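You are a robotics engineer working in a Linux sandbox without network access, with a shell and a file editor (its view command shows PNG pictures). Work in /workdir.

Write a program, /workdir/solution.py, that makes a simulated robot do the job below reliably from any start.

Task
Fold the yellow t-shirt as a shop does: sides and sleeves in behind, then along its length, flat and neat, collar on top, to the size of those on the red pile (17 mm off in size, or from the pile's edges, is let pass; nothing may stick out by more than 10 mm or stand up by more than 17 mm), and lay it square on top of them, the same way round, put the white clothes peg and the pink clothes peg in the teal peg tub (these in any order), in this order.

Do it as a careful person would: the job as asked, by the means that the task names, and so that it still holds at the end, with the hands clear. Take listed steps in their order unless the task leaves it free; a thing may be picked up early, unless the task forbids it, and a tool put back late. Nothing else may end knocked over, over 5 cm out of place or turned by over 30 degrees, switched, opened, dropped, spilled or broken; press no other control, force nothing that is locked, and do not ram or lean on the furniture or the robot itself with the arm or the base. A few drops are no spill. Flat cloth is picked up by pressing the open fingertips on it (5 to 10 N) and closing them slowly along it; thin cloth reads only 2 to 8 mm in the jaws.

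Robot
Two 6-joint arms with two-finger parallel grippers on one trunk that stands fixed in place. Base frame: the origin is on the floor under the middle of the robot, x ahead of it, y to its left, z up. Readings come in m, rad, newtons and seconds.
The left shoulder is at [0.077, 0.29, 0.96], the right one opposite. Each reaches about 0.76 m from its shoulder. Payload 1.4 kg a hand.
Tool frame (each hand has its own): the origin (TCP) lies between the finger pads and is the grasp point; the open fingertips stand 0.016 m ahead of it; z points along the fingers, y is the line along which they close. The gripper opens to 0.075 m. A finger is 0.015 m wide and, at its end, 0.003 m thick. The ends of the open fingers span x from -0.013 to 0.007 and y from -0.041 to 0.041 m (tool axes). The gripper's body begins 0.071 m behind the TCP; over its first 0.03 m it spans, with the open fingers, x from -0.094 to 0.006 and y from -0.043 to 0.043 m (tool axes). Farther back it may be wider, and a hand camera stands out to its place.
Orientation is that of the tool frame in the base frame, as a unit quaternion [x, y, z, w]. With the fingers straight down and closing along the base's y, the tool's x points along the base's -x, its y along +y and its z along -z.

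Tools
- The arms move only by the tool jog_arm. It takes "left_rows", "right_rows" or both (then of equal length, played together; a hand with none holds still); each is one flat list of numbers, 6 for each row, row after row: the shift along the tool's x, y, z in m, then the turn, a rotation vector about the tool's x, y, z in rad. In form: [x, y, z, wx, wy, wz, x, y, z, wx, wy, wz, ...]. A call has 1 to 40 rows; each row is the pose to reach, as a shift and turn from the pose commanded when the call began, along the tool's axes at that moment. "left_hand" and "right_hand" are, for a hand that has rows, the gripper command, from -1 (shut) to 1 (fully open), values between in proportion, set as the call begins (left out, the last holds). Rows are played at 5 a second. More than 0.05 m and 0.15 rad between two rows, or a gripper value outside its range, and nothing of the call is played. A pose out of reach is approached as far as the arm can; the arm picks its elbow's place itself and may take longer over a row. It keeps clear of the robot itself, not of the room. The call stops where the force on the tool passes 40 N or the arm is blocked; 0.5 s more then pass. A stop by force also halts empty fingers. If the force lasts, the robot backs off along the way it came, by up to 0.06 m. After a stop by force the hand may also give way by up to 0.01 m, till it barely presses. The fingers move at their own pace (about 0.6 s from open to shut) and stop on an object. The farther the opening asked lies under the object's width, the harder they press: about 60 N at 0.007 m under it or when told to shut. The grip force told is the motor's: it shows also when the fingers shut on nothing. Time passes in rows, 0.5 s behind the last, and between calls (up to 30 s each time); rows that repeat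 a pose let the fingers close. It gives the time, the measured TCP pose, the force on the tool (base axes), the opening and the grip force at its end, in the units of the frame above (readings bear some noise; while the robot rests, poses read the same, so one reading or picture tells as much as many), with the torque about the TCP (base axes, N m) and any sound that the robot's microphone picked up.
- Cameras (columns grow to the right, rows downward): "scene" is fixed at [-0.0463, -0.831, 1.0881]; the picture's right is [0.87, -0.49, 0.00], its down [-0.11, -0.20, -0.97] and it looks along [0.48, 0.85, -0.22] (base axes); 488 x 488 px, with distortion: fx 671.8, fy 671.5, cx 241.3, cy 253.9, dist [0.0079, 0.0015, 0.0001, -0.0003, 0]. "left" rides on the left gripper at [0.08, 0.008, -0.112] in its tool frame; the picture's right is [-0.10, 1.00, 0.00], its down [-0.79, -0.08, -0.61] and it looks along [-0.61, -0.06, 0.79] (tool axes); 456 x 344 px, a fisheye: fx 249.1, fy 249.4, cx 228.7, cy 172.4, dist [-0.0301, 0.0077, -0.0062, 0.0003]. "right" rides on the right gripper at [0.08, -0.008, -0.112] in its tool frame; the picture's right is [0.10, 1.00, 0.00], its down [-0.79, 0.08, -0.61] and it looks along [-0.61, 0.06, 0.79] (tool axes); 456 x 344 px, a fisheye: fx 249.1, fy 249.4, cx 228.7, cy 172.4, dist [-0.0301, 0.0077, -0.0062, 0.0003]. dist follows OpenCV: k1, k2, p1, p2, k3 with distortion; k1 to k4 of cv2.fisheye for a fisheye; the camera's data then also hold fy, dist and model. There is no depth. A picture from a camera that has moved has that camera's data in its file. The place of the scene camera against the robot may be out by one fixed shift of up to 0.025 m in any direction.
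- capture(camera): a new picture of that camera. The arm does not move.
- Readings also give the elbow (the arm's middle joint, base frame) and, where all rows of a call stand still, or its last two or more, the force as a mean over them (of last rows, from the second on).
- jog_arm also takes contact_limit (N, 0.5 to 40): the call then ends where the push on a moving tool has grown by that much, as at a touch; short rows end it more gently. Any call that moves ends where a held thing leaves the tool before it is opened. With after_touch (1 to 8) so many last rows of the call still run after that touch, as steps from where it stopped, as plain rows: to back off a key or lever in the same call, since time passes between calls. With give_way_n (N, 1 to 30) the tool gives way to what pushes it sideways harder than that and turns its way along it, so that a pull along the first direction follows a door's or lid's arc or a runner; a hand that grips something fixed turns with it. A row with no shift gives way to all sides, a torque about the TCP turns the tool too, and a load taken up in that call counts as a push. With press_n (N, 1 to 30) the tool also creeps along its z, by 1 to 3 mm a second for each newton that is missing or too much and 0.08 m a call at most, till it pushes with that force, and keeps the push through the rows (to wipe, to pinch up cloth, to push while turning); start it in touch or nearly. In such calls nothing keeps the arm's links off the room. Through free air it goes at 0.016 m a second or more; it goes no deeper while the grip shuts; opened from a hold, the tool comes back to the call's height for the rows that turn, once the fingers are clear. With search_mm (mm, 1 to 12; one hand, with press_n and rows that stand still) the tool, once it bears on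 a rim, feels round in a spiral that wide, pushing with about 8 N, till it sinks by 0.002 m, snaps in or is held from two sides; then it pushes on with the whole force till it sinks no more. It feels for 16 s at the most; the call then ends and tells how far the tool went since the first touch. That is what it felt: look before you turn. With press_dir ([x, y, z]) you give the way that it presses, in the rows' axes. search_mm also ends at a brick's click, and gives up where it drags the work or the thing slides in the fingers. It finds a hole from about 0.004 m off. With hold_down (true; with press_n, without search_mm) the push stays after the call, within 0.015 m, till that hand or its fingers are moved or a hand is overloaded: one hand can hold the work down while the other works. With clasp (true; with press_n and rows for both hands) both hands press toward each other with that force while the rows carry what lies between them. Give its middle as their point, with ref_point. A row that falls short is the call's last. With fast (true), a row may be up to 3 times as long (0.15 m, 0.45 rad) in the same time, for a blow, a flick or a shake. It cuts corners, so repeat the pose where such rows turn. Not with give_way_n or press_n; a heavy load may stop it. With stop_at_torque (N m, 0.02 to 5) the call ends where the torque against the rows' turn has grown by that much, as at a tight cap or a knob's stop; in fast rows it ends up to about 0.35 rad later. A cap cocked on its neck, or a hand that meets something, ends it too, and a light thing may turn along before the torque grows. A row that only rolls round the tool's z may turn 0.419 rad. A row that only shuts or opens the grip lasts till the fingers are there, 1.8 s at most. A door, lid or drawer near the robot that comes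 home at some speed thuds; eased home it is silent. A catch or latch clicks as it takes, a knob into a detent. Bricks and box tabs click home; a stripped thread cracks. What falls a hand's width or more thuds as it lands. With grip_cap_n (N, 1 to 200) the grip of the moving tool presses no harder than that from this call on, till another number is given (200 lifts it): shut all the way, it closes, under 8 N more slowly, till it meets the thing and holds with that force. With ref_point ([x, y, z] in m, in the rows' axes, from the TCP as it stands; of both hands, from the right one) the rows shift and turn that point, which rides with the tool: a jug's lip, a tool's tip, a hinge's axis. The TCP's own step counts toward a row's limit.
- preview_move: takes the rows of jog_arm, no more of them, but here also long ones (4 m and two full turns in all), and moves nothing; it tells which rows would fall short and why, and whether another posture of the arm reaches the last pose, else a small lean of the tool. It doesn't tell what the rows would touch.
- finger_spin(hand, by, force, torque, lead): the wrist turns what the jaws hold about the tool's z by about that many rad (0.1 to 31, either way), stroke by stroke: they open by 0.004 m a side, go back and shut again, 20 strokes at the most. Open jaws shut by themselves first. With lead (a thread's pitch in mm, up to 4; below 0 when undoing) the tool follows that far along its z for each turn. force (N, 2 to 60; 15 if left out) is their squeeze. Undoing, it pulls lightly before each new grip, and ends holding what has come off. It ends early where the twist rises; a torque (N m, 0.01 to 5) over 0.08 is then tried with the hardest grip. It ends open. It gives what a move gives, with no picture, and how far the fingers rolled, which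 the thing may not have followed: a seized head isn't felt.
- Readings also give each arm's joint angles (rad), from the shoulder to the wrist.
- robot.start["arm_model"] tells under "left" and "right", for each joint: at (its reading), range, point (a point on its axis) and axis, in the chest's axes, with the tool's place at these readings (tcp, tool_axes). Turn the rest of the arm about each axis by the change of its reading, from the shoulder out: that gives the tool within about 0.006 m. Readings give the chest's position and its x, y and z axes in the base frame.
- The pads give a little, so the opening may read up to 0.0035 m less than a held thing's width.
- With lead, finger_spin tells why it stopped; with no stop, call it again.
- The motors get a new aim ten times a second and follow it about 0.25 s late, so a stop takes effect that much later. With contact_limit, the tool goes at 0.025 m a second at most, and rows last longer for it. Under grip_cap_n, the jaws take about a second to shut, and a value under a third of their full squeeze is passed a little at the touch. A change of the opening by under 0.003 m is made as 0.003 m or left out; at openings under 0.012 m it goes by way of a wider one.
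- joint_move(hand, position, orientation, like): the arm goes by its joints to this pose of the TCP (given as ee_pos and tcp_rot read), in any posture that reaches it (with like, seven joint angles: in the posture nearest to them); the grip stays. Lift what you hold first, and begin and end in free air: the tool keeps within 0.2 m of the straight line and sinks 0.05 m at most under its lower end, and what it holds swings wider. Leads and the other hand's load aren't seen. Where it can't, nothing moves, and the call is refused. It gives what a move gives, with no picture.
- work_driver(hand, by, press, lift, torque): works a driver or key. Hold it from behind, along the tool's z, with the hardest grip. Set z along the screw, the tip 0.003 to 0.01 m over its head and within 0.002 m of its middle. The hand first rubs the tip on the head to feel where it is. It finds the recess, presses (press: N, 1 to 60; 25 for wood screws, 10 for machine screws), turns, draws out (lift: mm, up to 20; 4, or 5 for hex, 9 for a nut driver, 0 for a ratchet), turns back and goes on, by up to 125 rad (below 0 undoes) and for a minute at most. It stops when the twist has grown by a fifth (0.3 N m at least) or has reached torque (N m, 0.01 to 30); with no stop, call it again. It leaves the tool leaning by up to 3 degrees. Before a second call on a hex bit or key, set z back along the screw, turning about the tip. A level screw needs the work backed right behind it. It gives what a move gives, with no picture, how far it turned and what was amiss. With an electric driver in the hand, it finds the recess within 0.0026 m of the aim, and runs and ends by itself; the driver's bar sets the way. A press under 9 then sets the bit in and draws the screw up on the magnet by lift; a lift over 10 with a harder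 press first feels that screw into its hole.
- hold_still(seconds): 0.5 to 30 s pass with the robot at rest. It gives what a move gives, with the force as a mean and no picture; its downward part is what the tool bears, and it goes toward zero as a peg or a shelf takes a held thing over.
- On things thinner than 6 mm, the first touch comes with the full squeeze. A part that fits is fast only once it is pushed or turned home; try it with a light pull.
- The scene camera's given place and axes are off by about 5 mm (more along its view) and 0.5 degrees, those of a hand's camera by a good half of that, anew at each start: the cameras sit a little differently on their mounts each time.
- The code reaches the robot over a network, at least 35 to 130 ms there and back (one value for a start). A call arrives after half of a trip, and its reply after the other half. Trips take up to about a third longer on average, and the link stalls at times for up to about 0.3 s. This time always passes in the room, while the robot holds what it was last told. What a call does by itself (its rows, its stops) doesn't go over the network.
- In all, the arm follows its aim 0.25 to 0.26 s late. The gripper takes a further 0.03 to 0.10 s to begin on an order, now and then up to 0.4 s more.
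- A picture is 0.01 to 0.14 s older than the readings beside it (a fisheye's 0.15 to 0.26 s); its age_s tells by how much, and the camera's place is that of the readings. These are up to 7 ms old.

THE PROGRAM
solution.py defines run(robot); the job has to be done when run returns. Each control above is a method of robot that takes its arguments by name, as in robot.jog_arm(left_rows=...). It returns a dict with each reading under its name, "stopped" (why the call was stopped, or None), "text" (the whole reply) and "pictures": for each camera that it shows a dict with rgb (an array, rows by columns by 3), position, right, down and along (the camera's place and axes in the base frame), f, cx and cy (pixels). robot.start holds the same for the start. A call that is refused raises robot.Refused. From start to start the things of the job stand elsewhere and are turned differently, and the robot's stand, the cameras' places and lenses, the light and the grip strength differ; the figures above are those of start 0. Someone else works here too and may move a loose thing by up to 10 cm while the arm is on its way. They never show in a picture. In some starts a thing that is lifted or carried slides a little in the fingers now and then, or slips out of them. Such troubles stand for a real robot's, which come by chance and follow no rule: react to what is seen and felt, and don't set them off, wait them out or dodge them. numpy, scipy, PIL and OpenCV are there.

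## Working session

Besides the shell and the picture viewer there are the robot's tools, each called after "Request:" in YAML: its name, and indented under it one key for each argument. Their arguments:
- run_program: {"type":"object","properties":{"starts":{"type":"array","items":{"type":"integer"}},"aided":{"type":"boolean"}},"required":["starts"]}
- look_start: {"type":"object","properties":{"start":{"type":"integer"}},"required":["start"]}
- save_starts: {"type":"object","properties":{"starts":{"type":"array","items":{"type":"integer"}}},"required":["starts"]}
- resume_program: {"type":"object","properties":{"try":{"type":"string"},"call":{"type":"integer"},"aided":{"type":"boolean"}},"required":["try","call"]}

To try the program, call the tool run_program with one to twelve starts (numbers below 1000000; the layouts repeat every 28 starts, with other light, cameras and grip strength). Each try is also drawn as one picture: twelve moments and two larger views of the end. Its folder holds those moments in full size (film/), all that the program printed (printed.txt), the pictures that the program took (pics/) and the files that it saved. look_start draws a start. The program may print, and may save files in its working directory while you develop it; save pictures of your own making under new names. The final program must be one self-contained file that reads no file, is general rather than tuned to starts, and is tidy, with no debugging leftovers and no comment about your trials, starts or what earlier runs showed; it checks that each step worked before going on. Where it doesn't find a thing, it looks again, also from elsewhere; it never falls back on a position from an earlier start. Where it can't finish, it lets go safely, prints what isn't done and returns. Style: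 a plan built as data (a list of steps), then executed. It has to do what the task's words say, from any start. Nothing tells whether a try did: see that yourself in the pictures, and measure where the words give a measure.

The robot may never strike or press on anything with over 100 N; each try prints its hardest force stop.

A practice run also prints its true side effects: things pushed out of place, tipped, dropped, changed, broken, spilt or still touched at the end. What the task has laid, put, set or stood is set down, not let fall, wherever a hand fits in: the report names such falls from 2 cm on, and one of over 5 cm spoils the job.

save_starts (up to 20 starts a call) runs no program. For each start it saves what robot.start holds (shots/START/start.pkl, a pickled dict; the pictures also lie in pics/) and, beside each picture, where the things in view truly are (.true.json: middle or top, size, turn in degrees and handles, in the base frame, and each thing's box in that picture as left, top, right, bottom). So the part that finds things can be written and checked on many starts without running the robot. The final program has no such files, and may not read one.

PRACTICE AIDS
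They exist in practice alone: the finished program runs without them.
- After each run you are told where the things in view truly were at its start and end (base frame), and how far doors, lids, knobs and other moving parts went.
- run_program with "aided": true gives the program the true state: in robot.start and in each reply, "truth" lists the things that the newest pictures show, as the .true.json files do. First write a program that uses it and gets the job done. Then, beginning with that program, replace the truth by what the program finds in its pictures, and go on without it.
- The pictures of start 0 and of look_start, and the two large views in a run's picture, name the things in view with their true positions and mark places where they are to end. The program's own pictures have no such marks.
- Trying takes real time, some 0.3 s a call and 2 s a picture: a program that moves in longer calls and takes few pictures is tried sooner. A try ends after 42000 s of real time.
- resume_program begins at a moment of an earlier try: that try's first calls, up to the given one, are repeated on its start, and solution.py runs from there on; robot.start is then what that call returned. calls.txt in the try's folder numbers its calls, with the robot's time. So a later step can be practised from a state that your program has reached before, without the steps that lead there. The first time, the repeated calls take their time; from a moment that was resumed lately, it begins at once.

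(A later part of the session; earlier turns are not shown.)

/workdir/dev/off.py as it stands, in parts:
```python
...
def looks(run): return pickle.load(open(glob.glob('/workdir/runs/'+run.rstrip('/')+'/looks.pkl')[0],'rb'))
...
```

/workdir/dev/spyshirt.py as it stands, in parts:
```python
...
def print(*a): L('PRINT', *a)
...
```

View /workdir/pics/tmp.png

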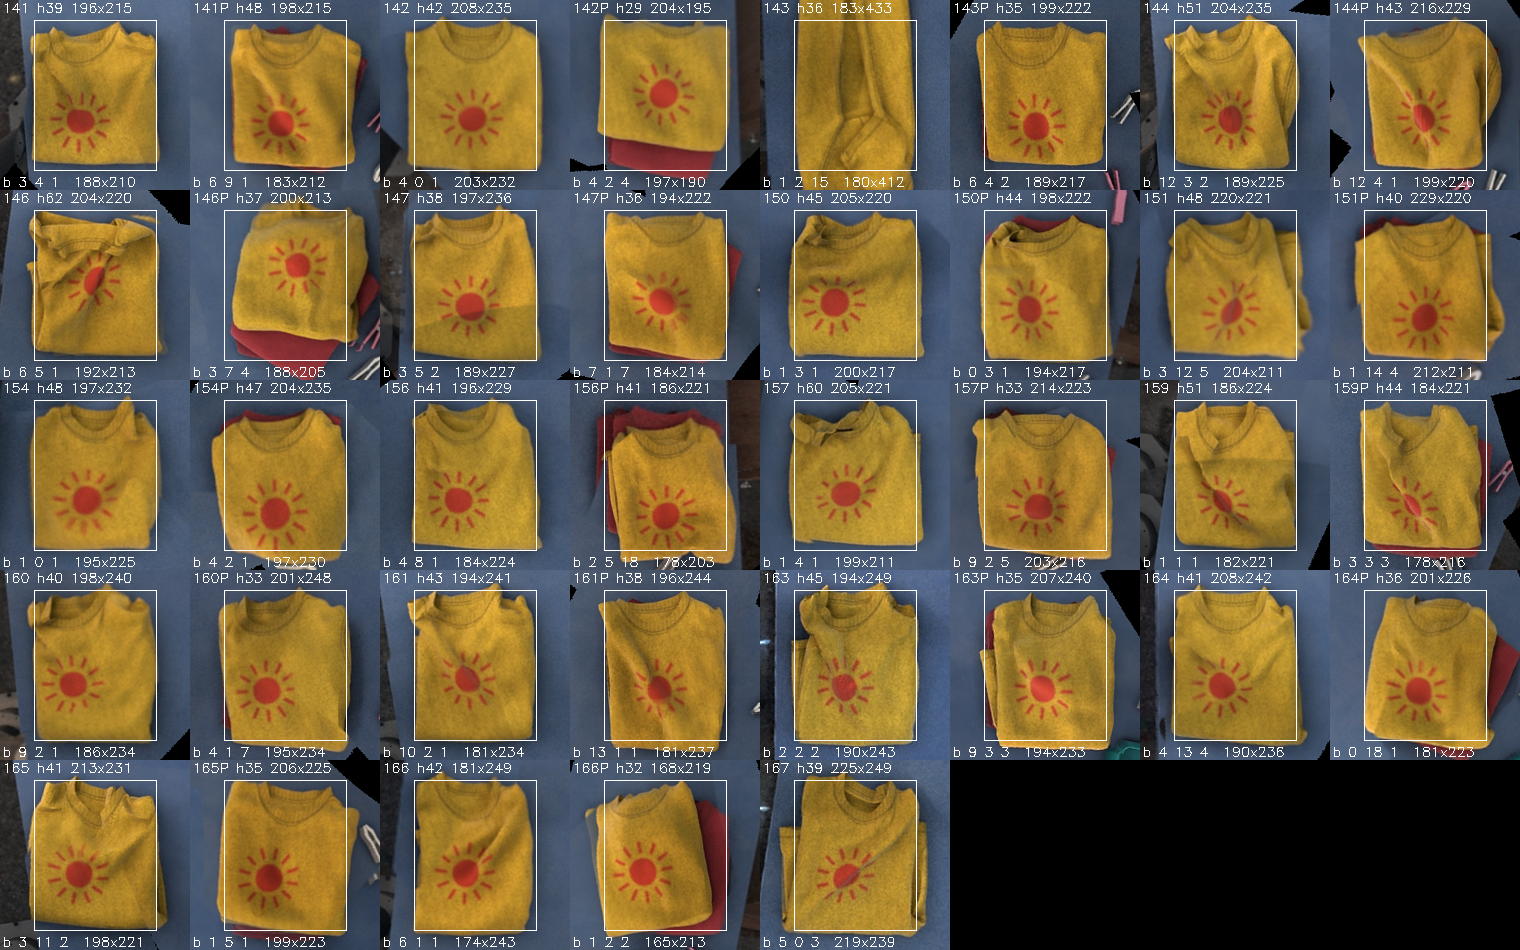

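```bash
cd /workdir; cat > /tmp/t.py <<'E'
exec(open('/workdir/dev/off.py').read())
L=looks('048_start165')
print({k:v for k,v in L[-2]['truth']['yellow t-shirt'].items()}); print(L[-2]['truth']['folded red t-shirt'])
import json
for f in sorted(glob.glob('/workdir/shots/*/pics/*scene.true.json'))[:28:3]:
    J=json.load(open(f)); J=J if isinstance(J,list) else J.get('things',J)
    print([(t['size'],t['yaw'],t['centre']) for t in J if 'red' in t['name']])
E
python3 /tmp/t.py
```

```text
{'name': 'yellow t-shirt', 'centre': [0.578, -0.082, 0.794], 'corners': [[0.48, -0.183, 0.791], [0.667, -0.187, 0.794], [0.692, 0.015, 0.79], [0.484, 0.011, 0.781]], 'top_z': 0.818, 'own_corners': [[0.65, -0.029, 0.789], [0.663, -0.153, 0.788], [0.574, -0.097, 0.786], [0.625, -0.115, 0.797]], 'lies_open': 0.3, 'neck': [0.696, -0.09, 0.783]}
{'name': 'folded red t-shirt', 'centre': [0.592, -0.079, 0.771], 'size': [0.189, 0.229, 0.021], 'yaw': -84.0, 'tilt': 0, 'foot_top_z': [0.761, 0.782]}
[([0.189, 0.229, 0.021], -83.0, [0.592, -0.113, 0.771]), ([0.189, 0.229, 0.021], -85.0, [0.592, -0.105, 0.75])]
[([0.189, 0.229, 0.021], -31.0, [0.669, 0.063, 0.771]), ([0.189, 0.229, 0.021], -33.0, [0.662, 0.069, 0.75])]
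[([0.189, 0.229, 0.021], -14.0, [0.628, 0.047, 0.771]), ([0.189, 0.229, 0.021], -17.0, [0.626, 0.043, 0.75])]
[([0.189, 0.229, 0.021], -21.0, [0.666, 0.056, 0.771]), ([0.189, 0.229, 0.021], -24.0, [0.663, 0.055, 0.75])]
[]
[]
[([0.189, 0.229, 0.021], -84.0, [0.592, -0.079, 0.771]), ([0.189, 0.229, 0.021], -87.0, [0.593, -0.072, 0.75])]
[([0.189, 0.229, 0.021], -81.0, [0.599, -0.29, 0.771]), ([0.189, 0.229, 0.021], -84.0, [0.598, -0.281, 0.75])]
[([0.189, 0.229, 0.021], -102.0, [0.695, -0.279, 0.771]), ([0.189, 0.229, 0.021], -105.0, [0.693, -0.278, 0.75])]
[([0.189, 0.229, 0.021], -86.0, [0.614, -0.169, 0.771]), ([0.189, 0.229, 0.021], -89.0, [0.615, -0.164, 0.75])]
```

```bash
cd /workdir; sed -n '/RESULT/,$p' runs/050_start177/log.txt | cut -c1-150; sed -n '/STEP spread/,/look 4/p' runs/050_start191/log.txt | grep -E 'look|!!|pinch|try|RECOV' | cut -c1-260; grep -E ' at |STEP move' runs/050_start191/log.txt; ls runs/050_start177/film | tr '\n' ' '; ls runs/050_start177/pics | tail -22 | tr '\n' ' '
```

```text
[2159|552|c364]   RESULT [190, 208] [24, 5] -0.182 over r,c,l,f [32, 2, -13, 19]
[2159|552|c364] PRINT lay it on the pile: the folded shirt does not lie square on the pile
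[2159|552|c364] STEP spread the shirt
[2159|552|c364]  try middle [0.633, -0.166]
[2161|552|c364]   lay [0.425, 0.3] 2.0
[2163|556|c365]   course r 41 48 0.7 
[2217|563|c370]   pinch True [3.6] [[8.0, -16.0, 5.0]]
[2278|569|c371]   follow True [3.2] [[3.0, -3.0, 1.0]]
[2278|569|c371]   open from [3.2]
[2536|617|c414] PRINT spread the shirt: the yellow shirt is not to be seen
[2549|620|c415] PRINT Not done: spread the shirt, fold in the first side, fold in the second side, fold in the second sleeve, fold it along its length
[128|142|c120] look 1 the_shirt 0.034 [0.57, 0.05] h73
[128|142|c120]  try end [0.669, 0.005]
[135|146|c121]  try end [0.669, 0.005]
[188|157|c126]   pinch True [4.3] [[5.0, -2.0, 1.0]]
[332|181|c140] look 2 end 0.046 [0.336, -0.072] h49
[332|181|c140]  try ends [0.342, -0.287] [0.384, 0.097]
[398|192|c146]    !! jog_arm ['stopped in row 2 (right hand): the force on the tool passed its limit at 74 N (the readings are from after the stop); the commanded pose is now the me'] [0.7, -0.7, 1.7] [0.02, 0.58, 0.0, 2.02, 0.57, 1.32, 0.2]
[434|196|c149]   RECOVER right
[435|198|c151]   RECOVER left
[436|199|c152]   pinch False [0.0, 0.0] [[2.0, -30.0, 149.0], [-9.0, 84.0, 188.0]]
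[443|207|c159] look 3 ends 0.044 [0.335, -0.059] h50
[443|207|c159]  try end [0.362, 0.091]
[496|219|c165]   pinch True [3.1] [[3.0, 6.0, 2.0]]
[626|240|c175] look 4 end 0.06 [0.464, 0.067] h36
[2033|528|c344]  try middle [0.62, -0.194]
[2091|539|c350]   pinch True [4.3] [[4.0, -17.0, 3.0]]
[97|108|c94]   at white peg [0.393, -0.185] 1.02
[99|110|c96]   at pink peg [0.341, -0.332] -0.4
[101|113|c98]   at tub [0.463, -0.404] 1.56
[101|113|c98] STEP move the white peg aside
[103|115|c100]   at white peg [0.392, -0.186] 1.01
[119|133|c113]   at white peg [0.601, -0.401] -0.6
[119|133|c113] STEP move the pink peg aside
[122|135|c115]   at pink peg [0.34, -0.333] -0.4
[398|192|c146]    !! jog_arm ['stopped in row 2 (right hand): the force on the tool passed its limit at 74 N (the readings are from after the stop); the commanded pose is now the me'] [0.7, -0.7, 1.7] [0.02, 0.58, 0.0, 2.02, 0.57, 1.32, 0.2]
[794|279|c197]    ?? right hand would fall short: row 20, 21, 22, 23, 24 (row 20: joint 6 at its end (1 is at the shoulder); short by 0.03 m and 2.443 rad; another posture of the arm reaches 
00_0s.png 01_24s.png 02_62s.png 03_86s.png 04_124s.png 05_165s.png 06_248s.png 07_313s.png 08_429s.png 09_506s.png 10_558s.png 11_620s.png 438_left.json 438_left.png 440_left.json 440_left.png 442_left.json 442_left.png 444_left.json 444_left.png 446_left.json 446_left.png 448_left.json 448_left.png 450_left.json 450_left.png 452_left.json 452_left.png 454_left.json 454_left.png 456_left.json 456_left.png 458_left.json 458_left.png 
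```

View /workdir/runs/050_start177/film.png

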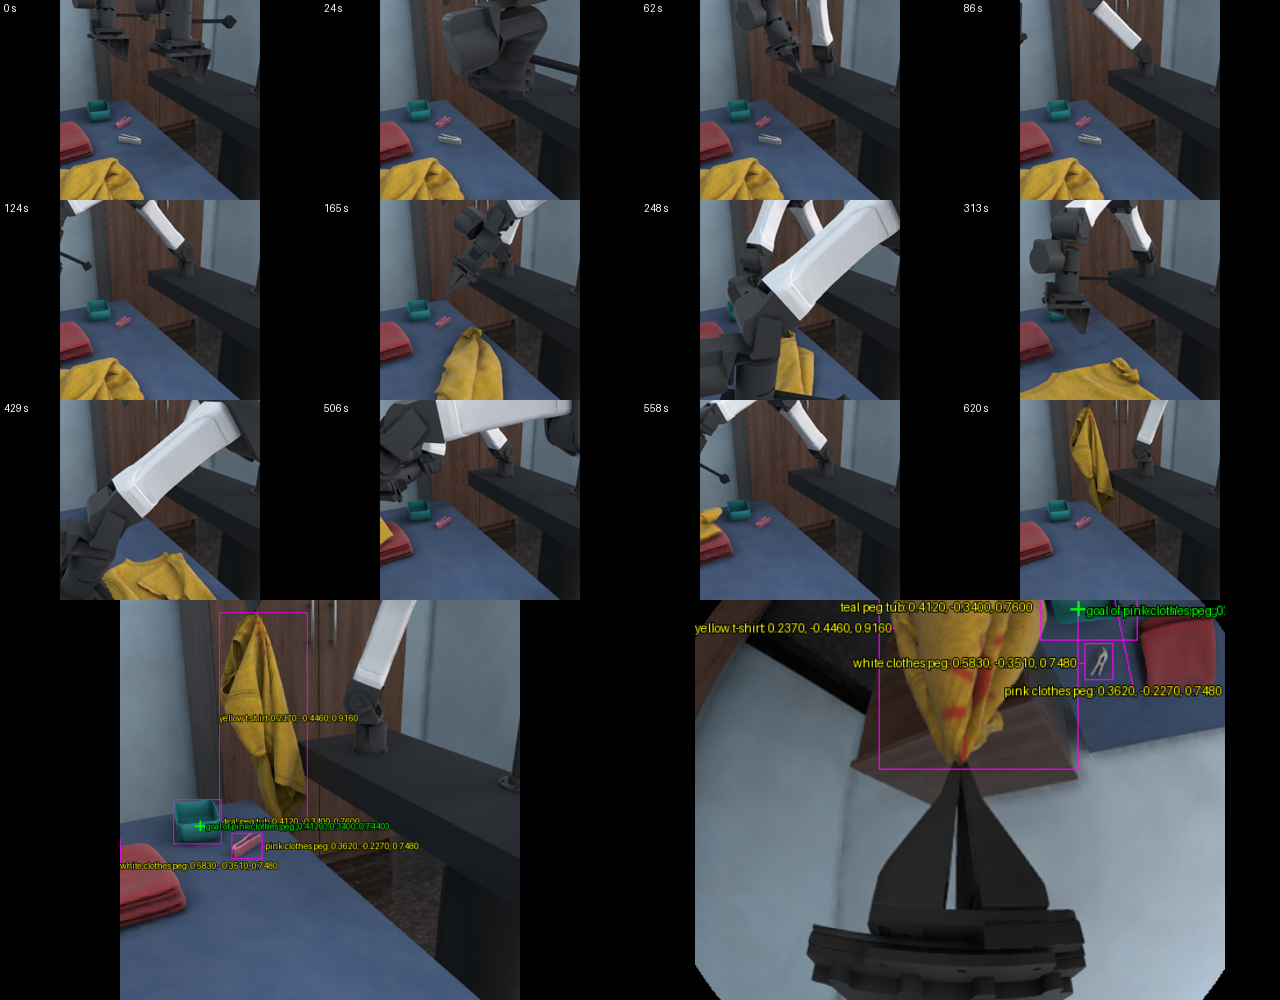

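```bash
cd /workdir && wc -l src/*.py && cat src/h_hands.py
```

```text
   228 src/a_geometry.py
   140 src/b_camera.py
   193 src/c_motion.py
   186 src/d_survey.py
   204 src/e_planner.py
   132 src/f_shapes.py
   122 src/g_scene.py
   106 src/h_hands.py
   127 src/i_sight.py
   212 src/j_spread.py
   134 src/k_fold.py
   154 src/l_stack.py
   107 src/m_pegs.py
    56 src/y_plan.py
  2101 total
# ---------------------------------------------------------------- taking hold and letting go

HOLDS_CLOTH = 0.0008
PINCH = Grasp(0.036, 7.0, HOLDS_CLOTH, 0.018, scoop=0.018, berth=0.028)


def worry(margin, scale=0.02):
    """A cost that is 1 with no margin left and fades as the margin grows."""
    return np.logaddexp(0, -margin / scale)**2 / np.log(2)**2


def station(place, height, closing, twist, lean=0.0, tilt=0.8):
    return (*place, height, closing, twist, lean, tilt)


def ways_through(stations, step):
    """Ways through stations (x, y, height, closing, twist, lean, tilt); all hands pass their n-th station together."""
    stations = {arm: np.array(rows, float) for arm, rows in stations.items()}
    lengths = np.max([norm(np.diff(rows * [1, 1, 1, 0.06, 0, 0.08, 0], axis=0)) for rows in stations.values()], 0)
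    along = np.r_[0, np.cumsum((lengths + 1e-6) / step)]
    marks = np.linspace(0, along[-1], int(np.ceil(along[-1])) + 1)
    ways = {}
    for arm, rows in stations.items():
        x, y, height, closing, twist, lean, tilt = (np.interp(marks, along, column) for column in rows.T)
        ways[arm] = Way(np.c_[x, y, TABLE + height], closing, twist, lean, tilt)
    return ways


class Hands:
    """Pinches, carries and lets go."""

    def __init__(self, rig, scene):
        self.rig, self.scene = rig, scene

    def plan(self, options, grasp=PINCH, but=None):
        """The course for the first of these sets of ways that the arms can follow, or None."""
        self.rig.rest(*self.rig.arms)
        for ways in options:
            course = Course(ways, self.scene.blocks(but), grasp)
            if course.sound and self.rig.allows(course.tracks):
                return course
        return None

    def take(self, course):
        """Sets the open fingertips down, presses and shuts them; True if each hand then holds enough."""
        rig, arms, grasp = self.rig, course.arms, course.grasp
        self.scene.shirt_views = []
        slide = np.linspace(TOUCH_ROW, OPEN_ROW, 1 + round(grasp.slide / 0.008))
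        descent = np.r_[TRANSIT_ROWS + 1:OPEN_ROW, TOUCH_ROW, slide]
        pushes = grasp.force * np.r_[np.zeros(len(HOVER_HEIGHTS)), 0.4, np.ones(len(slide))]
        press = 0.0 if grasp.slide else grasp.force
        if (rig.play(course.part(np.r_[:TRANSIT_ROWS + 1]), dict.fromkeys(arms, grasp.opening))
                and rig.play(course.part(descent), push=pushes)
                and rig.play(course.part([OPEN_ROW + 0.5]), dict.fromkeys(arms, grasp.opening / 2), press)
                and rig.play(course.part([HOLD_ROW] * 2), dict.fromkeys(arms, 0.0), press)
                and min(arm.width for arm in arms) >= grasp.least):
            for arm in arms:
                arm.holding = True
            return True
        self.let_go(arms, grasp.opening, grasp.slide)
        return False

    def advance(self, course, row):
        """Plays the course forward or backward to this row; False if the robot broke off."""
        rows = np.linspace(course.row, row, abs(row - course.row) + 1).round().astype(int)
        arrived = len(rows) == 1 or self.rig.play(course.part(rows[1:]))
        off = sum(norm(track - arm.read) for arm, track in course.part(rows).items())
        course.row = row if arrived else rows[off.argmin()]
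        return arrived

    def follow(self, course, row=-1):
        """Goes on along the course as long as all hands hold; True if they still do at this row."""
        for _ in range(3):
            arrived = self.advance(course, row % course.length)
            if min(arm.width for arm in course.arms) < HOLDS_CLOTH:
                break
            if arrived:
                return True
        return False

    def set_down(self, course):
        """Takes whatever is still held to the end of the course, and lets go there."""
        any(self.advance(course, course.length - 1) for _ in range(3))
        self.let_go(course.arms, course.grasp.release, course.grasp.slide)

    def let_go(self, arms, opening, slide=0.0):
        """Opens the fingers and draws them out, level by `slide`, along themselves, up and apart, till they are empty."""
        for _ in range(3):
            ways = {}
            for arm in arms:
                arm.holding, (p, tool) = False, arm.aimed_pose()
                level = p - np.outer(np.r_[0, 0, 0.015:slide:0.015], unit(tool[:, 2] * [1, 1, 0]))
                away = level[-1] - np.outer([0.006, 0.02, 0.04, 0.05, 0.05], tool[:, 2]) * (0.4 if slide else 1.0)
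                away += np.c_[np.zeros(5), np.multiply([0, 0, 0, 0.02, 0.06], arm.sign * (len(arms) - 1)),
                              [0, 0.002, 0.015, 0.05, 0.07]]
                ways[arm] = Way.like(np.r_[level, away], tool, np.r_[[0.001] * len(level), 0.002, 0.003, 0.005, 0.01, 0.015])
            self.rig.play(Course(ways, self.scene.blocks(*PEGS)).tracks, dict.fromkeys(arms, opening))
            for arm in arms:
                if not arm.in_step:
                    self.rig.recover(arm)
            self.rig.grip(dict.fromkeys(arms, 0.0), 2)
            arms, opening, slide = [arm for arm in arms if arm.width > HOLDS_CLOTH], 0.05, 0.0
            if not arms:
                return
```

```bash
cd /workdir && cat src/l_stack.py src/y_plan.py
```

```text
# ---------------------------------------------------------------- onto the pile

WEDGE = Grasp(0.072, 1.5, 0.004, 0.05, slide=0.078)
WEDGE_HEIGHT, WEDGE_LEAN, WEDGE_INSET, HAULED_INSET = 0.036, 1.35, (-0.028, 0.052), (-0.02, 0.04)
TRAIL, TRAIL_LENGTH, TWIST_GAIN, RELEASE_DRAG = -0.8, 0.2, 6.0, (0.004, 0.0)
BOARDING, BOARDING_LENGTH, BOARDING_LIFT = np.array([-0.093, 0.1, 0.5]), 0.24, ((0.05, 0.1), (0.0, 0.04))
LEGS, HAUL_STEP = (0.085, 0.04, 0.015, 0.0), 0.015
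SQUARE = np.array([(-0.5, -0.5), (0.5, -0.5), (0.5, 0.5), (-0.5, 0.5)])
FREE_CORNER = Line([(-0.094, 0.04), (-0.094, -0.113), (0.0, -0.113)])
FREE_RIM = FREE_CORNER + Line([(0.094, 0.04), (0.094, 0.089), *np.subtract(HALF_COLLAR + mirrored(HALF_COLLAR), (0.0, 0.324)),
                               (-0.094, 0.089), (-0.094, 0.04)])


def held_at(place, hold, turn):
    """The frame with this turn whose point `hold` lies at this place."""
    return Frame(Frame(place, turn)(-hold), turn)


class Haul:
    """The way on which the packet, held at `hold` and trailing behind it like a cart, comes to lie square on the pile.

    It boards the pile corner over corner, for an edge that met the pile broadside would push it. The fingers point
    `entry` to the left of the packet's width, and at first by `twist` more.
    """

    def __init__(self, scene, arm, frame, hold, entry, twist=0.0):
        self.scene, self.arm, self.hold, self.entry, self.twist = scene, arm, hold, entry, twist
        self.start = Frame(frame(hold), frame.turn)
        self.distance = norm(scene.pile(hold) - frame(hold)) + 0.001
        limits = np.array([1.5, 0.6, 0.6] + [1.35] * 5)
        tries = [least_squares(self.faults, [self.distance * (1 + swerve / 2), 0, 0, swerve, 0, 0, 0, 0], x_scale=[0.1, 0.3, 0.3] + [1] * 5,
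                               bounds=(np.r_[0, -limits[1:]], limits), max_nfev=40) for swerve in (0.0, 1.0)]
        best = min(tries, key=lambda result: result.cost)
        self.cost, self.length, (self.places, self.turns, self.pointings) = best.cost, best.x[0], self.trace(best.x)

    def trace(self, controls):
        """From its length, the hand's twists and the steering: the hold's places, the packet's turns, the hand's turns."""
        shares = np.linspace(0, 1, 25)
        steps = controls[0] * np.diff(shares, prepend=0)
        twists = np.interp(shares, (0, 0.2, 0.5, 0.75, 1), (self.twist, *controls[[1, 1, 2]], controls[2] / 3))
        twists = self.twist + (twists - self.twist) * min(self.distance / 0.04, 1)
        steering = np.interp(shares, np.linspace(0, 1, 5), controls[3:])
        turns = self.start.turn + np.cumsum(steps * (np.sin(steering) / TRAIL_LENGTH + TWIST_GAIN * twists))
        places = self.start.origin + np.cumsum((steps * heading(turns + TRAIL + steering)).T, 0)
        return places, turns, turns + self.entry + twists

    def faults(self, controls):
        pile, block = self.scene.pile, self.scene.things["pile"]
        places, turns, pointings = self.trace(controls)
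        corners = np.array([Frame(places, turns)(corner - self.hold) for corner in SQUARE * FOLDED])
        room = self.scene.room(corners.reshape(-1, 2), "pile").reshape(4, -1)
        early = np.minimum(block.gap(corners) - 0.01, 0).min(0) * np.clip(block.gap(places) / 0.03, 0, 1)
        poses = np.c_[pile.local(places), wrap(turns - pile.turn)]
        boarding = [np.interp(controls[0] - BOARDING_LENGTH, np.linspace(0, controls[0], len(poses)), v) for v in poses.T]
        return np.r_[(corners[:, -1] - pile(SQUARE * FOLDED - RELEASE_DRAG)).ravel() / 0.006,
                     (boarding - BOARDING) / [0.025, 0.025, 0.08] * (self.distance > 0.2), early / 0.02,
                     controls / [0.3, 0.25, 0.2, 1.3, 1.2, 1.1, 1.0, 0.9], np.diff(controls[3:]) / 1.5,
                     np.maximum(self.arm.distance(places - 0.18 * heading(pointings).T) - 0.56, 0) / 0.015,
                     np.minimum(room - np.minimum(room[:, :1], 0.01), 0).min(0) / 0.03]

    def ways(self, short=0.0, lift=0.0):
        """The way of the hand, now up by `lift`, till `short` before its end. Held high, the packet drags less on the pile."""
        along = np.r_[0, np.cumsum(norm(np.diff(self.places, axis=0)))]
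        gaps = np.minimum.accumulate(self.scene.things["pile"].gap(self.places))
        heights = np.interp(gaps, (0.05, 0.11), (1, 0)) * (PILE_HEIGHT + np.interp(along[-1] - along, *BOARDING_LIFT))
        heights = np.r_[lift, np.minimum(heights, lift + along)[1:]]
        count = max((along <= along[-1] - short + 1e-6).sum(), 2)
        self.expected = held_at(self.places[count - 1], self.hold, self.turns[count - 1])
        return ways_through({self.arm: [station(place, WEDGE_HEIGHT + height, pointing, 0.1, WEDGE_LEAN, 0.1) for
                                        place, height, pointing in zip(self.places[:count], heights, self.pointings)]}, HAUL_STEP)


class Stacker:
    """Takes the right corner of the fold between level fingers and draws the packet over the table and onto the pile."""

    def __init__(self, rig, scene, hands, eyes, folder):
        self.rig, self.scene, self.hands, self.eyes, self.folder = rig, scene, hands, eyes, folder

    def watch(self, arm, hold, expected, lifted):
        """Where the held packet lies. While it is `lifted`, the free corner of its fold tells no more than its turn."""
        place = expected(hold)
        views = self.rig.look_at(arm.partner, expected(FREE_RIM.widened(0.02)[::5]), 1)
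        sight = self.eyes.sight(views, expected.origin, PILE_HEIGHT + 0.009)
        if sight is None:
            return expected
        fits = [sight.outline.refine(FREE_CORNER, held_at(place, hold, expected.turn + by), 0.04, 0.008) for by in (0, -0.25, 0.25)]
        frame = max(fits, key=lambda fit: sight.shows(FREE_CORNER, fit) - 5 * norm(fit(hold) - place))
        hold = (self.folder.packet.size + FOLDED) / 2 * SQUARE[1] + HAULED_INSET
        if sight.shows(FREE_CORNER, frame) < 0.3 or norm(frame(hold) - place) > 0.07:
            return held_at(place, hold, expected.turn)
        if lifted:
            return held_at(place, hold, expected.turn + 0.6 * np.clip(frame.turn - 0.05 - expected.turn, -0.35, 0.35))
        frame = sight.outline.refine(FREE_RIM, frame, 0.02, 0.018)
        return held_at(place, hold + np.clip(frame.local(place) - hold, -0.012, 0.012), frame.turn - 0.04)

    def draw(self, arm, frame):
        """Goes in ever shorter legs, each planned anew from where the packet is seen to be."""
        entry = wrap(angle_of(arm.aimed_pose()[1][:, 2]) - frame.turn)
        for short in LEGS:
            place, tool = arm.aimed_pose()
            hold = frame.local(place[:2])
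            haul = Haul(self.scene, arm, frame, hold, entry, wrap(angle_of(tool[:, 2]) - entry - frame.turn))
            if short and haul.length < short + 0.004:
                continue
            course = Course(haul.ways(short, place[2] - TABLE - WEDGE_HEIGHT), self.scene.blocks())
            if course.fault > 12 or not self.hands.follow(course):
                raise Trouble("the folded shirt could not be drawn onto the pile")
            if short:
                frame = self.watch(arm, hold, haul.expected, short > 0.03)
                entry -= np.clip(frame.turn - haul.expected.turn, -0.2, 0.2) * (short > 0.03)

    def stack(self):
        self.scene.find_pile()
        packet = self.folder.measure(self.folder.packet.frame, 0.0)
        hold = packet.size * SQUARE[1] + WEDGE_INSET
        hauls = [Haul(self.scene, arm, packet.frame, hold, ALONG + askew)
                 for askew in (0.15, -0.1, -0.35) for arm in self.rig.arms]
        hauls.sort(key=lambda haul: haul.cost - 4 * haul.entry + 3 * haul.arm.sign)
        course = self.folder.take((haul.ways() for haul in hauls), WEDGE)
        arm = course.arms[0]
        try:
            self.draw(arm, packet.frame)
        finally:
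            self.hands.let_go([arm], WEDGE.release, WEDGE.slide)
        self.check(self.folder.measure(self.scene.pile, PILE_HEIGHT))
        self.scene.things["pile"].top += 0.04

    def stoops(self):
        """Tracks that bring a hand's camera down to look level over the pile, each with its arm and its ease."""
        for arm, facing, side in itertools.product(self.rig.arms, np.arange(-2.4, 2.4, 0.1), (-1, 1)):
            tool = tool_frame(facing, 1.1, side * ALONG)
            place = self.scene.pile.origin - 0.31 * heading(facing - 0.44 * side) - (tool @ arm.mount[0])[:2]
            track = np.array([arm.joints_for(above(place, height), tool) for height in (0.16, 0.12, 0.08, 0.045, 0.027)])
            balls = bodies(arm.base, track + arm.error[:6])[3]
            gap = min((block.gap(balls) - BALLS)[:, :10].min() for block in self.scene.blocks() + TRUNK)
            ease = min(gap / 0.03, (track - JOINT_LOW).min() / 0.1, (JOINT_HIGH - track).min() / 0.1)
            if ease > 1 and self.scene.on_table(place):
                yield arm, track, min(ease, 2) - abs(track[-1, 4])

    def profile(self, arm, track):
        self.rig.rest(*self.rig.arms)
        self.rig.swing({arm: track[0]}, {arm: 0.0}, floor=0.16)
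        self.rig.play({arm: track}, settle=2)
        view = self.rig.snap(arm)
        if not self.rig.play({arm: track[::-1]}):
            self.rig.recover(arm)
        return view

    def check(self, packet):
        rim = self.scene.pile.local(packet.outline.points)
        if abs(np.r_[rim.max(0), -rim.min(0)] - np.tile(FOLDED / 2, 2)).max() > 0.017:
            raise Trouble("the folded shirt does not lie square on the pile")


# ---------------------------------------------------------------- the plan

MOST_FRESH_STARTS, MOST_MISSES = 8, 2


class Step:
    """One step of the plan. If it fails and `again` names an earlier step, the plan goes on from there."""

    def __init__(self, name, action, *arguments, again=None):
        self.name, self.action, self.arguments, self.again = name, action, arguments, again


def make_plan(rig):
    scene = Scene(rig)
    hands, eyes = Hands(rig, scene), Eyes(rig, scene)
    pegs = Pegs(rig, scene, hands)
    spreader = Spreader(rig, scene, hands, eyes)
    folder = Folder(rig, scene, hands, eyes, spreader)
    stacker = Stacker(rig, scene, hands, eyes, folder)
    spread = "spread the shirt"
    return [Step("find the things", scene.explore),
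            *(Step(f"move the {peg} aside", pegs.clear_away, peg) for peg in PEGS),
            Step(spread, spreader.spread),
            Step("fold in the first side", folder.fold_first_side, again=spread),
            Step("fold in the second side", folder.fold_second_side, again=spread),
            Step("fold in the second sleeve", folder.fold_second_sleeve, again=spread),
            Step("fold it along its length", folder.fold_length, again=spread),
            Step("lay it on the pile", stacker.stack, again=spread),
            *(Step(f"put the {peg} in the tub", pegs.put_in_tub, peg) for peg in PEGS)]


def execute(plan):
    """Does the steps in their order; gives those that are not done."""
    names, index, fresh_starts, misses = [step.name for step in plan], 0, 0, 0
    while index < len(plan):
        step = plan[index]
        try:
            step.action(*step.arguments)
            index, misses = index + 1, 0
        except Trouble as trouble:
            print(f"{step.name}: {trouble}")
            if isinstance(trouble, Miss) and misses < MOST_MISSES:
                misses += 1
            elif step.again and fresh_starts < MOST_FRESH_STARTS:
                index, fresh_starts, misses = names.index(step.again), fresh_starts + 1, 0
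            else:
                break
    return names[index:]


def run(robot):
    rig = Rig(robot)
    left_undone = execute(make_plan(rig))
    for arm in rig.arms:
        rig.rest(arm)
    print("Not done: " + ", ".join(left_undone) if left_undone else "Done.")
```

```bash
cd /workdir && cat src/k_fold.py src/f_shapes.py
```

```text
# ---------------------------------------------------------------- folding

STRIP_WIDTH, HEM_WIDTH = 0.176, 0.156
LANDING, DRIFT = {1: 0.31, -1: 0.297}, 0.013
SLEEVE_ROOT, SLEEVE_SLANT = np.array([-0.088, 0.413]), -0.7
CORNER_PINCH = Grasp(0.052, 7.0, 0.0014, 0.028, scoop=0.026, berth=0.024)
STRIP_AREA = list(itertools.product(np.linspace(-0.14, 0.13, 6), np.linspace(-0.03, 0.47, 10)))


class Strip:
    """The shirt with its sides `folded` in: its frame, at the middle of the hem, and its width along its length."""

    def __init__(self, outline, frame, folded):
        for _ in range(2):
            x, y = frame.local(outline.points).T
            facing = (outline.normals @ frame.axes.T)[:, 0] * (abs(y - 0.2) < 0.18)
            slant, middle = np.mean([np.polyfit(y[side * facing > 0.7], x[side * facing > 0.7] - side * STRIP_WIDTH / 2, 1)
                                     for side in folded], 0)
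            frame = Frame(frame(middle, np.median(y[(abs(x - middle) < 0.07) & (y < 0.2)])), frame.turn - slant)
        self.frame, self.points = frame, frame.local(outline.points)
        x, y = self.points.T
        self.length = y.max()
        self.sides = np.array([[pick(x[abs(y - share * self.length) < 0.015]) for pick in (min, max)]
                               for share in np.linspace(0.08, 0.85, 6)])
        self.widths = np.diff(self.sides)[:, 0]
        self.collar = frame.local(outline.find(COLLAR)[0](HALF_COLLAR[-1]))

    def farthest(self, *outward):
        return self.points[(self.points @ outward).argmax()]


class Folder:
    """Folds the spread shirt."""

    def __init__(self, rig, scene, hands, eyes, spreader):
        self.rig, self.scene, self.hands, self.eyes, self.spreader = rig, scene, hands, eyes, spreader
        self.frame = self.packet = None

    def take(self, options, grasp):
        """Takes hold of the cloth for the first of the ways that can be followed."""
        course = self.hands.plan(options, grasp)
        if course is None:
            raise Trouble("the shirt is out of reach")
        if not self.hands.take(course):
            raise Miss("the fingers did not get hold of the shirt")
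        return course

    def move(self, options, grasp=PINCH):
        course = self.take(options, grasp)
        held = self.hands.follow(course)
        self.hands.set_down(course)
        if not held:
            raise Trouble("the shirt slipped out of the fingers")
        return course

    def strip(self, *folded):
        strip = Strip(self.eyes.look(0.008).outline, self.frame, folded)
        self.frame = self.spreader.strip = strip.frame
        return strip

    def give_up_twisted(self):
        self.spreader.done.append("twist")
        raise Trouble("the shirt lies twisted")

    def fold_first_side(self):
        """Hangs the shirt by the line of the fold and lays it face down, the side on top."""
        sight = self.eyes.look()
        open_side = sight.open_side()
        grips = open_side and dict(zip(self.rig.arms, sight.line_grips(open_side, (HALF_BODY - HEM_FLAP, FOLD_LINE))))
        if grips and norm(grips[self.rig.left].place - grips[self.rig.right].place) < 0.335:
            self.give_up_twisted()
        if not grips or not self.spreader.hang(grips, folding_lay(taut(*grips.values()))):
            raise Trouble("the line of the first fold is out of reach")
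        sight = self.eyes.look()
        self.frame = sight.outline.find(OPEN_HALF)[0]
        if sight.shows(OPEN_HALF, self.frame) < 0.65 or sight.face_up(self.frame):
            self.give_up_twisted()
        strip = self.strip(1)
        askew = max(abs(strip.collar[0]), abs(strip.sides[:3] - (0.006 - HALF_BODY, STRIP_WIDTH / 2)).max())
        if askew > 0.02 or strip.farthest(-1.0, 0.1)[0] > -0.21:
            raise Trouble("the first side is not folded neatly")

    def turn_in(self, held, goal, closing, rise):
        """Turns the held point over the second fold, on a low arc."""
        frame = self.frame
        arc = ((0, -0.003, 0.8), (0.03, 0.015, 0.8), (0.3, rise, 0.6), (0.7, rise, 0.3), (1, 0.005 + 0.3 * rise, 0.15))
        stations = [station(frame(held + (goal - held) * share), height, frame.turn + closing * (1 - 2 * share), 0.3,
                            -share, tilt) for share, height, tilt in arc]
        self.move(ways_through({arm: stations}, 0.02) for arm in self.rig.arms)

    def fold_second_side(self):
        held = self.strip(1).farthest(-1.0, -1.0) + (0.024, 0.012)
        self.turn_in(held, (STRIP_WIDTH - 2 * HEM_WIDTH - held[0], held[1] + 0.006), 0.0, 0.035)

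    def fold_second_sleeve(self):
        """The hem has drawn the sleeve inward; laid at its own slant, it draws that pleat out again."""
        tip = self.strip(1).farthest(-1.0, 0.1)
        goal = SLEEVE_ROOT + norm(tip - SLEEVE_ROOT) * heading(SLEEVE_SLANT)
        self.turn_in(tip + (PINCH_DEPTH, 0.0), goal - (PINCH_DEPTH, 0.0), 0.6, 0.07)
        self.scene.shirt = self.frame(STRIP_AREA)
        if abs(self.strip(-1, 1).widths - STRIP_WIDTH).max() > 0.028:
            raise Trouble("the second side is not folded neatly")

    @staticmethod
    def collar_ways(strip, near, far, tow):
        frame, stations = strip.frame, {}
        for arm, side in zip((far, near), (-1, 1)):
            x, top = strip.farthest(0.85 * side, 0.5) + 0.03 * heading(-ALONG - 0.7 * side)
            end = tow + LANDING[side] - top
            arc = ((top, -0.003, 1, 0, 0.8), (top + 0.015, 0.02, 1, 0, 0.8), (top + tow - 0.01, 0.07, 1, 0, 0.8),
                   (top + tow - 0.04, 0.09, 0.6, 0, 0.8), (tow + 0.235, 0.09, -0.4, -0.3, 0.8),
                   (end + 0.07, 0.07, -1, -0.7, 0.5), (end, 0.024, -1, -1.0, 0.25))
            stations[arm] = [station(frame(x + DRIFT * max(-askew, 0), y), height, frame.turn - ALONG - 0.7 * side * askew,
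                                     0.25, lean, tilt) for y, height, askew, lean, tilt in arc]
        return ways_through(stations, np.array([20, 22, 20, 25, 25, 18]) / 1000)

    def fold_length(self):
        """Draws the strip straight by its shoulders and turns them over onto the hem."""
        strip, frame = self.strip(-1, 1), self.frame
        options = (self.collar_ways(strip, near, near.partner, tow) for near in self.rig.arms[::-1]
                   for tow in np.arange(0.11, 0.38, 0.02) if near.spare_reach(frame(0.08, tow - 0.04), 0.03) > 0.03)
        course = self.move(options, CORNER_PINCH)
        self.spreader.strip = None
        shoulders = np.mean([way.places[-1, :2] for way in course.ways], 0)
        self.measure(Frame(shoulders + 0.06 * frame.up, frame.turn + np.pi), 0.0)

    def measure(self, expected, height):
        self.scene.shirt = disc(expected.origin, 0.19)
        self.packet = Packet(self.eyes.look(height + 0.015).outline, expected.turn)
        if abs(self.packet.size - FOLDED).max() > 0.025:
            raise Trouble("the folded shirt is not of the pile's size")
        return self.packet


# ---------------------------------------------------------------- outlines and patterns

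class Line:
    """Evenly spaced points along a line, with the normals to its right."""

    def __init__(self, corners, step=0.004):
        corners = np.asarray(corners, float)
        along = np.r_[0, np.cumsum(norm(np.diff(corners, axis=0)))]
        marks = np.linspace(0, along[-1], max(int(along[-1] / step), 1) + 1)
        knots = np.array([np.interp(marks, along, column) for column in corners.T]).T
        self.points, self.normals = (knots[1:] + knots[:-1]) / 2, unit(np.diff(knots, axis=0))[:, ::-1] * [1, -1]

    def __add__(self, other):
        joined = copy.copy(self)
        joined.points, joined.normals = np.r_[self.points, other.points], np.r_[self.normals, other.normals]
        return joined

    def part(self, chosen, frame):
        """The chosen points, as they lie in this frame."""
        line = copy.copy(self)
        line.points, line.normals = frame.local(self.points[chosen]), self.normals[chosen] @ frame.axes.T
        return line

    def widened(self, by):
        return self.points + by * self.normals


class Frame:
    """Where a pattern lies on the table, or many such places at once."""

    def __init__(self, origin, turn):
        self.origin, self.turn = np.asarray(origin, float), turn
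        self.across, self.up = self.axes = np.array([heading(turn).T, heading(turn + np.pi / 2).T])

    def __call__(self, *local):
        local = np.squeeze(local)
        return self.origin + local[..., :1] * self.across + local[..., 1:] * self.up

    def __getitem__(self, index):
        return Frame(self.origin[index], self.turn[index])

    def local(self, places):
        return (places - self.origin) @ self.axes.T


class Outline(Line):
    """The rim of the largest patch of a mask."""

    def __init__(self, mask, grid):
        contours = cv2.findContours(mask.astype(np.uint8), cv2.RETR_EXTERNAL, cv2.CHAIN_APPROX_NONE)[0]
        contour = max(contours, key=cv2.contourArea)
        self.grid, self.area = grid, cv2.contourArea(contour) * grid.cell**2
        self.mask = cv2.drawContours(np.zeros(mask.shape, np.uint8), [contour], 0, 1, -1)
        rim = ndimage.gaussian_filter1d(grid.places(contour[:, 0]), 0.002 / grid.cell, axis=0, mode="wrap")
        super().__init__(np.r_[rim, rim[:1]], 0.002)
        self.normals = unit(ndimage.gaussian_filter1d(self.normals, 1.5, axis=0, mode="wrap"))
        self.points += self.normals * grid.cell / 2
        self.centre = centroid(self.points)
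        self.tree = cKDTree(np.c_[self.points, 0.008 * self.normals])

    def misses(self, pattern, frame):
        """For each point of the placed pattern, how far off the rim is in place and direction, and its index."""
        return self.tree.query(np.c_[frame(pattern.points), 0.008 * pattern.normals @ frame.axes])

    def agreement(self, pattern, frame, tolerance=0.005):
        return np.exp(-0.5 * (self.misses(pattern, frame)[0] / tolerance)**2).mean()

    def refine(self, pattern, frame, reach=0.015, tolerance=0.004):
        for scale in np.geomspace(reach, tolerance, 8):
            misses, nearest = self.misses(pattern, frame)
            points, normals = frame(pattern.points), pattern.normals @ frame.axes
            pivot = points.mean(0)
            rows = np.c_[normals, (left_of((points - pivot).T).T * normals).sum(1)]
            weighted = rows.T / (1 + (misses / scale)**2)**2
            step = np.linalg.solve(weighted @ rows + np.diag([0.3, 0.3, 0.003]),
                                   weighted @ ((self.points[nearest] - points) * normals).sum(1))
            frame = Frame(pivot + step[:2] + rot_z(step[2])[:2, :2] @ (frame.origin - pivot), frame.turn + step[2])
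        return frame

    def find(self, pattern, count=8):
        """The frames in which the pattern fits best, best first."""
        points, normals, peaks = self.points[::2], self.normals[::2], []
        pivot = pattern.points.mean(0)
        for turn in np.arange(0, 2 * np.pi, 0.1):
            frame = Frame((0, 0), turn)
            i, j = np.nonzero(normals @ (pattern.normals @ frame.axes).T > 0.95)
            votes, xs, ys = np.histogram2d(*(points[i] - frame(pattern.points - pivot)[j] - self.centre).T,
                                           np.arange(-0.4, 0.4, 0.008))
            votes = cv2.GaussianBlur(votes, (0, 0), 1)
            x, y = np.unravel_index(votes.argmax(), votes.shape)
            peaks.append((votes.max(), Frame(self.centre + [xs[x] + 0.004, ys[y] + 0.004] - frame(pivot), turn)))
        frames = [self.refine(pattern, frame) for _, frame in sorted(peaks, key=lambda peak: -peak[0])[:count]]
        return sorted(frames, key=lambda frame: -self.agreement(pattern, frame))


def mirrored(corners):
    return [(-x, y) for x, y in corners[::-1]]


def both_sides(corners):
    return {1: Line(corners), -1: Line(mirrored(corners))}


# The flat shirt: x runs across it and y up from the middle of its hem.
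HALF_BODY, ARMPIT, NECK_PEAK = 0.159, 0.258, (0.051, 0.437)
SHOULDER_END, CUFF = (0.137, 0.394), [(0.195, 0.240), (0.240, 0.311)]
HALF_COLLAR = [(0.075, 0.421), (0.060, 0.427), NECK_PEAK, (0.036, 0.429), (0.02, 0.425), (0.0, 0.423)]
COLLAR = Line(HALF_COLLAR + mirrored(HALF_COLLAR))
SLOPES = both_sides([SHOULDER_END, HALF_COLLAR[0]])
SLEEVES = both_sides([(HALF_BODY, ARMPIT), *CUFF, (0.21, 0.343), (0.173, 0.373), SHOULDER_END])
SIDES = both_sides([(HALF_BODY, 0.0), (HALF_BODY, ARMPIT - 0.02)])
HEMS = both_sides([(0.0, 0.0), (HALF_BODY, 0.0)])
YOKE = COLLAR + SLOPES[1] + SLOPES[-1]
BODY = YOKE + SIDES[1] + SIDES[-1] + HEMS[1] + HEMS[-1]


class Packet:
    """The rectangle that a folded shirt fills, from its outline and roughly its turn."""

    def __init__(self, outline, turn):
        for _ in range(4):
            askew = wrap(angle_of(outline.normals.T) - turn, np.pi / 2)
            straight = (abs(askew) < 0.25) & (Frame(outline.centre, turn).local(outline.points)[:, 1] < 0.07)
            turn += askew[straight].sum() / (straight.sum() + 1)
        frame = Frame(outline.centre, turn)
        x, y = frame.local(outline.points).T
        left, right = (np.median(x[(abs(y) < 0.06) & (side * x > 0)]) for side in (-1, 1))
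        fold, top = np.median(y[(abs(x) < 0.05) & (y < 0)]), (y[x < 0].max() + y[x > 0].max()) / 2
        self.frame = Frame(frame((left + right) / 2, (fold + top) / 2), turn)
        self.size, self.outline = np.array([right - left, top - fold]), outline
```

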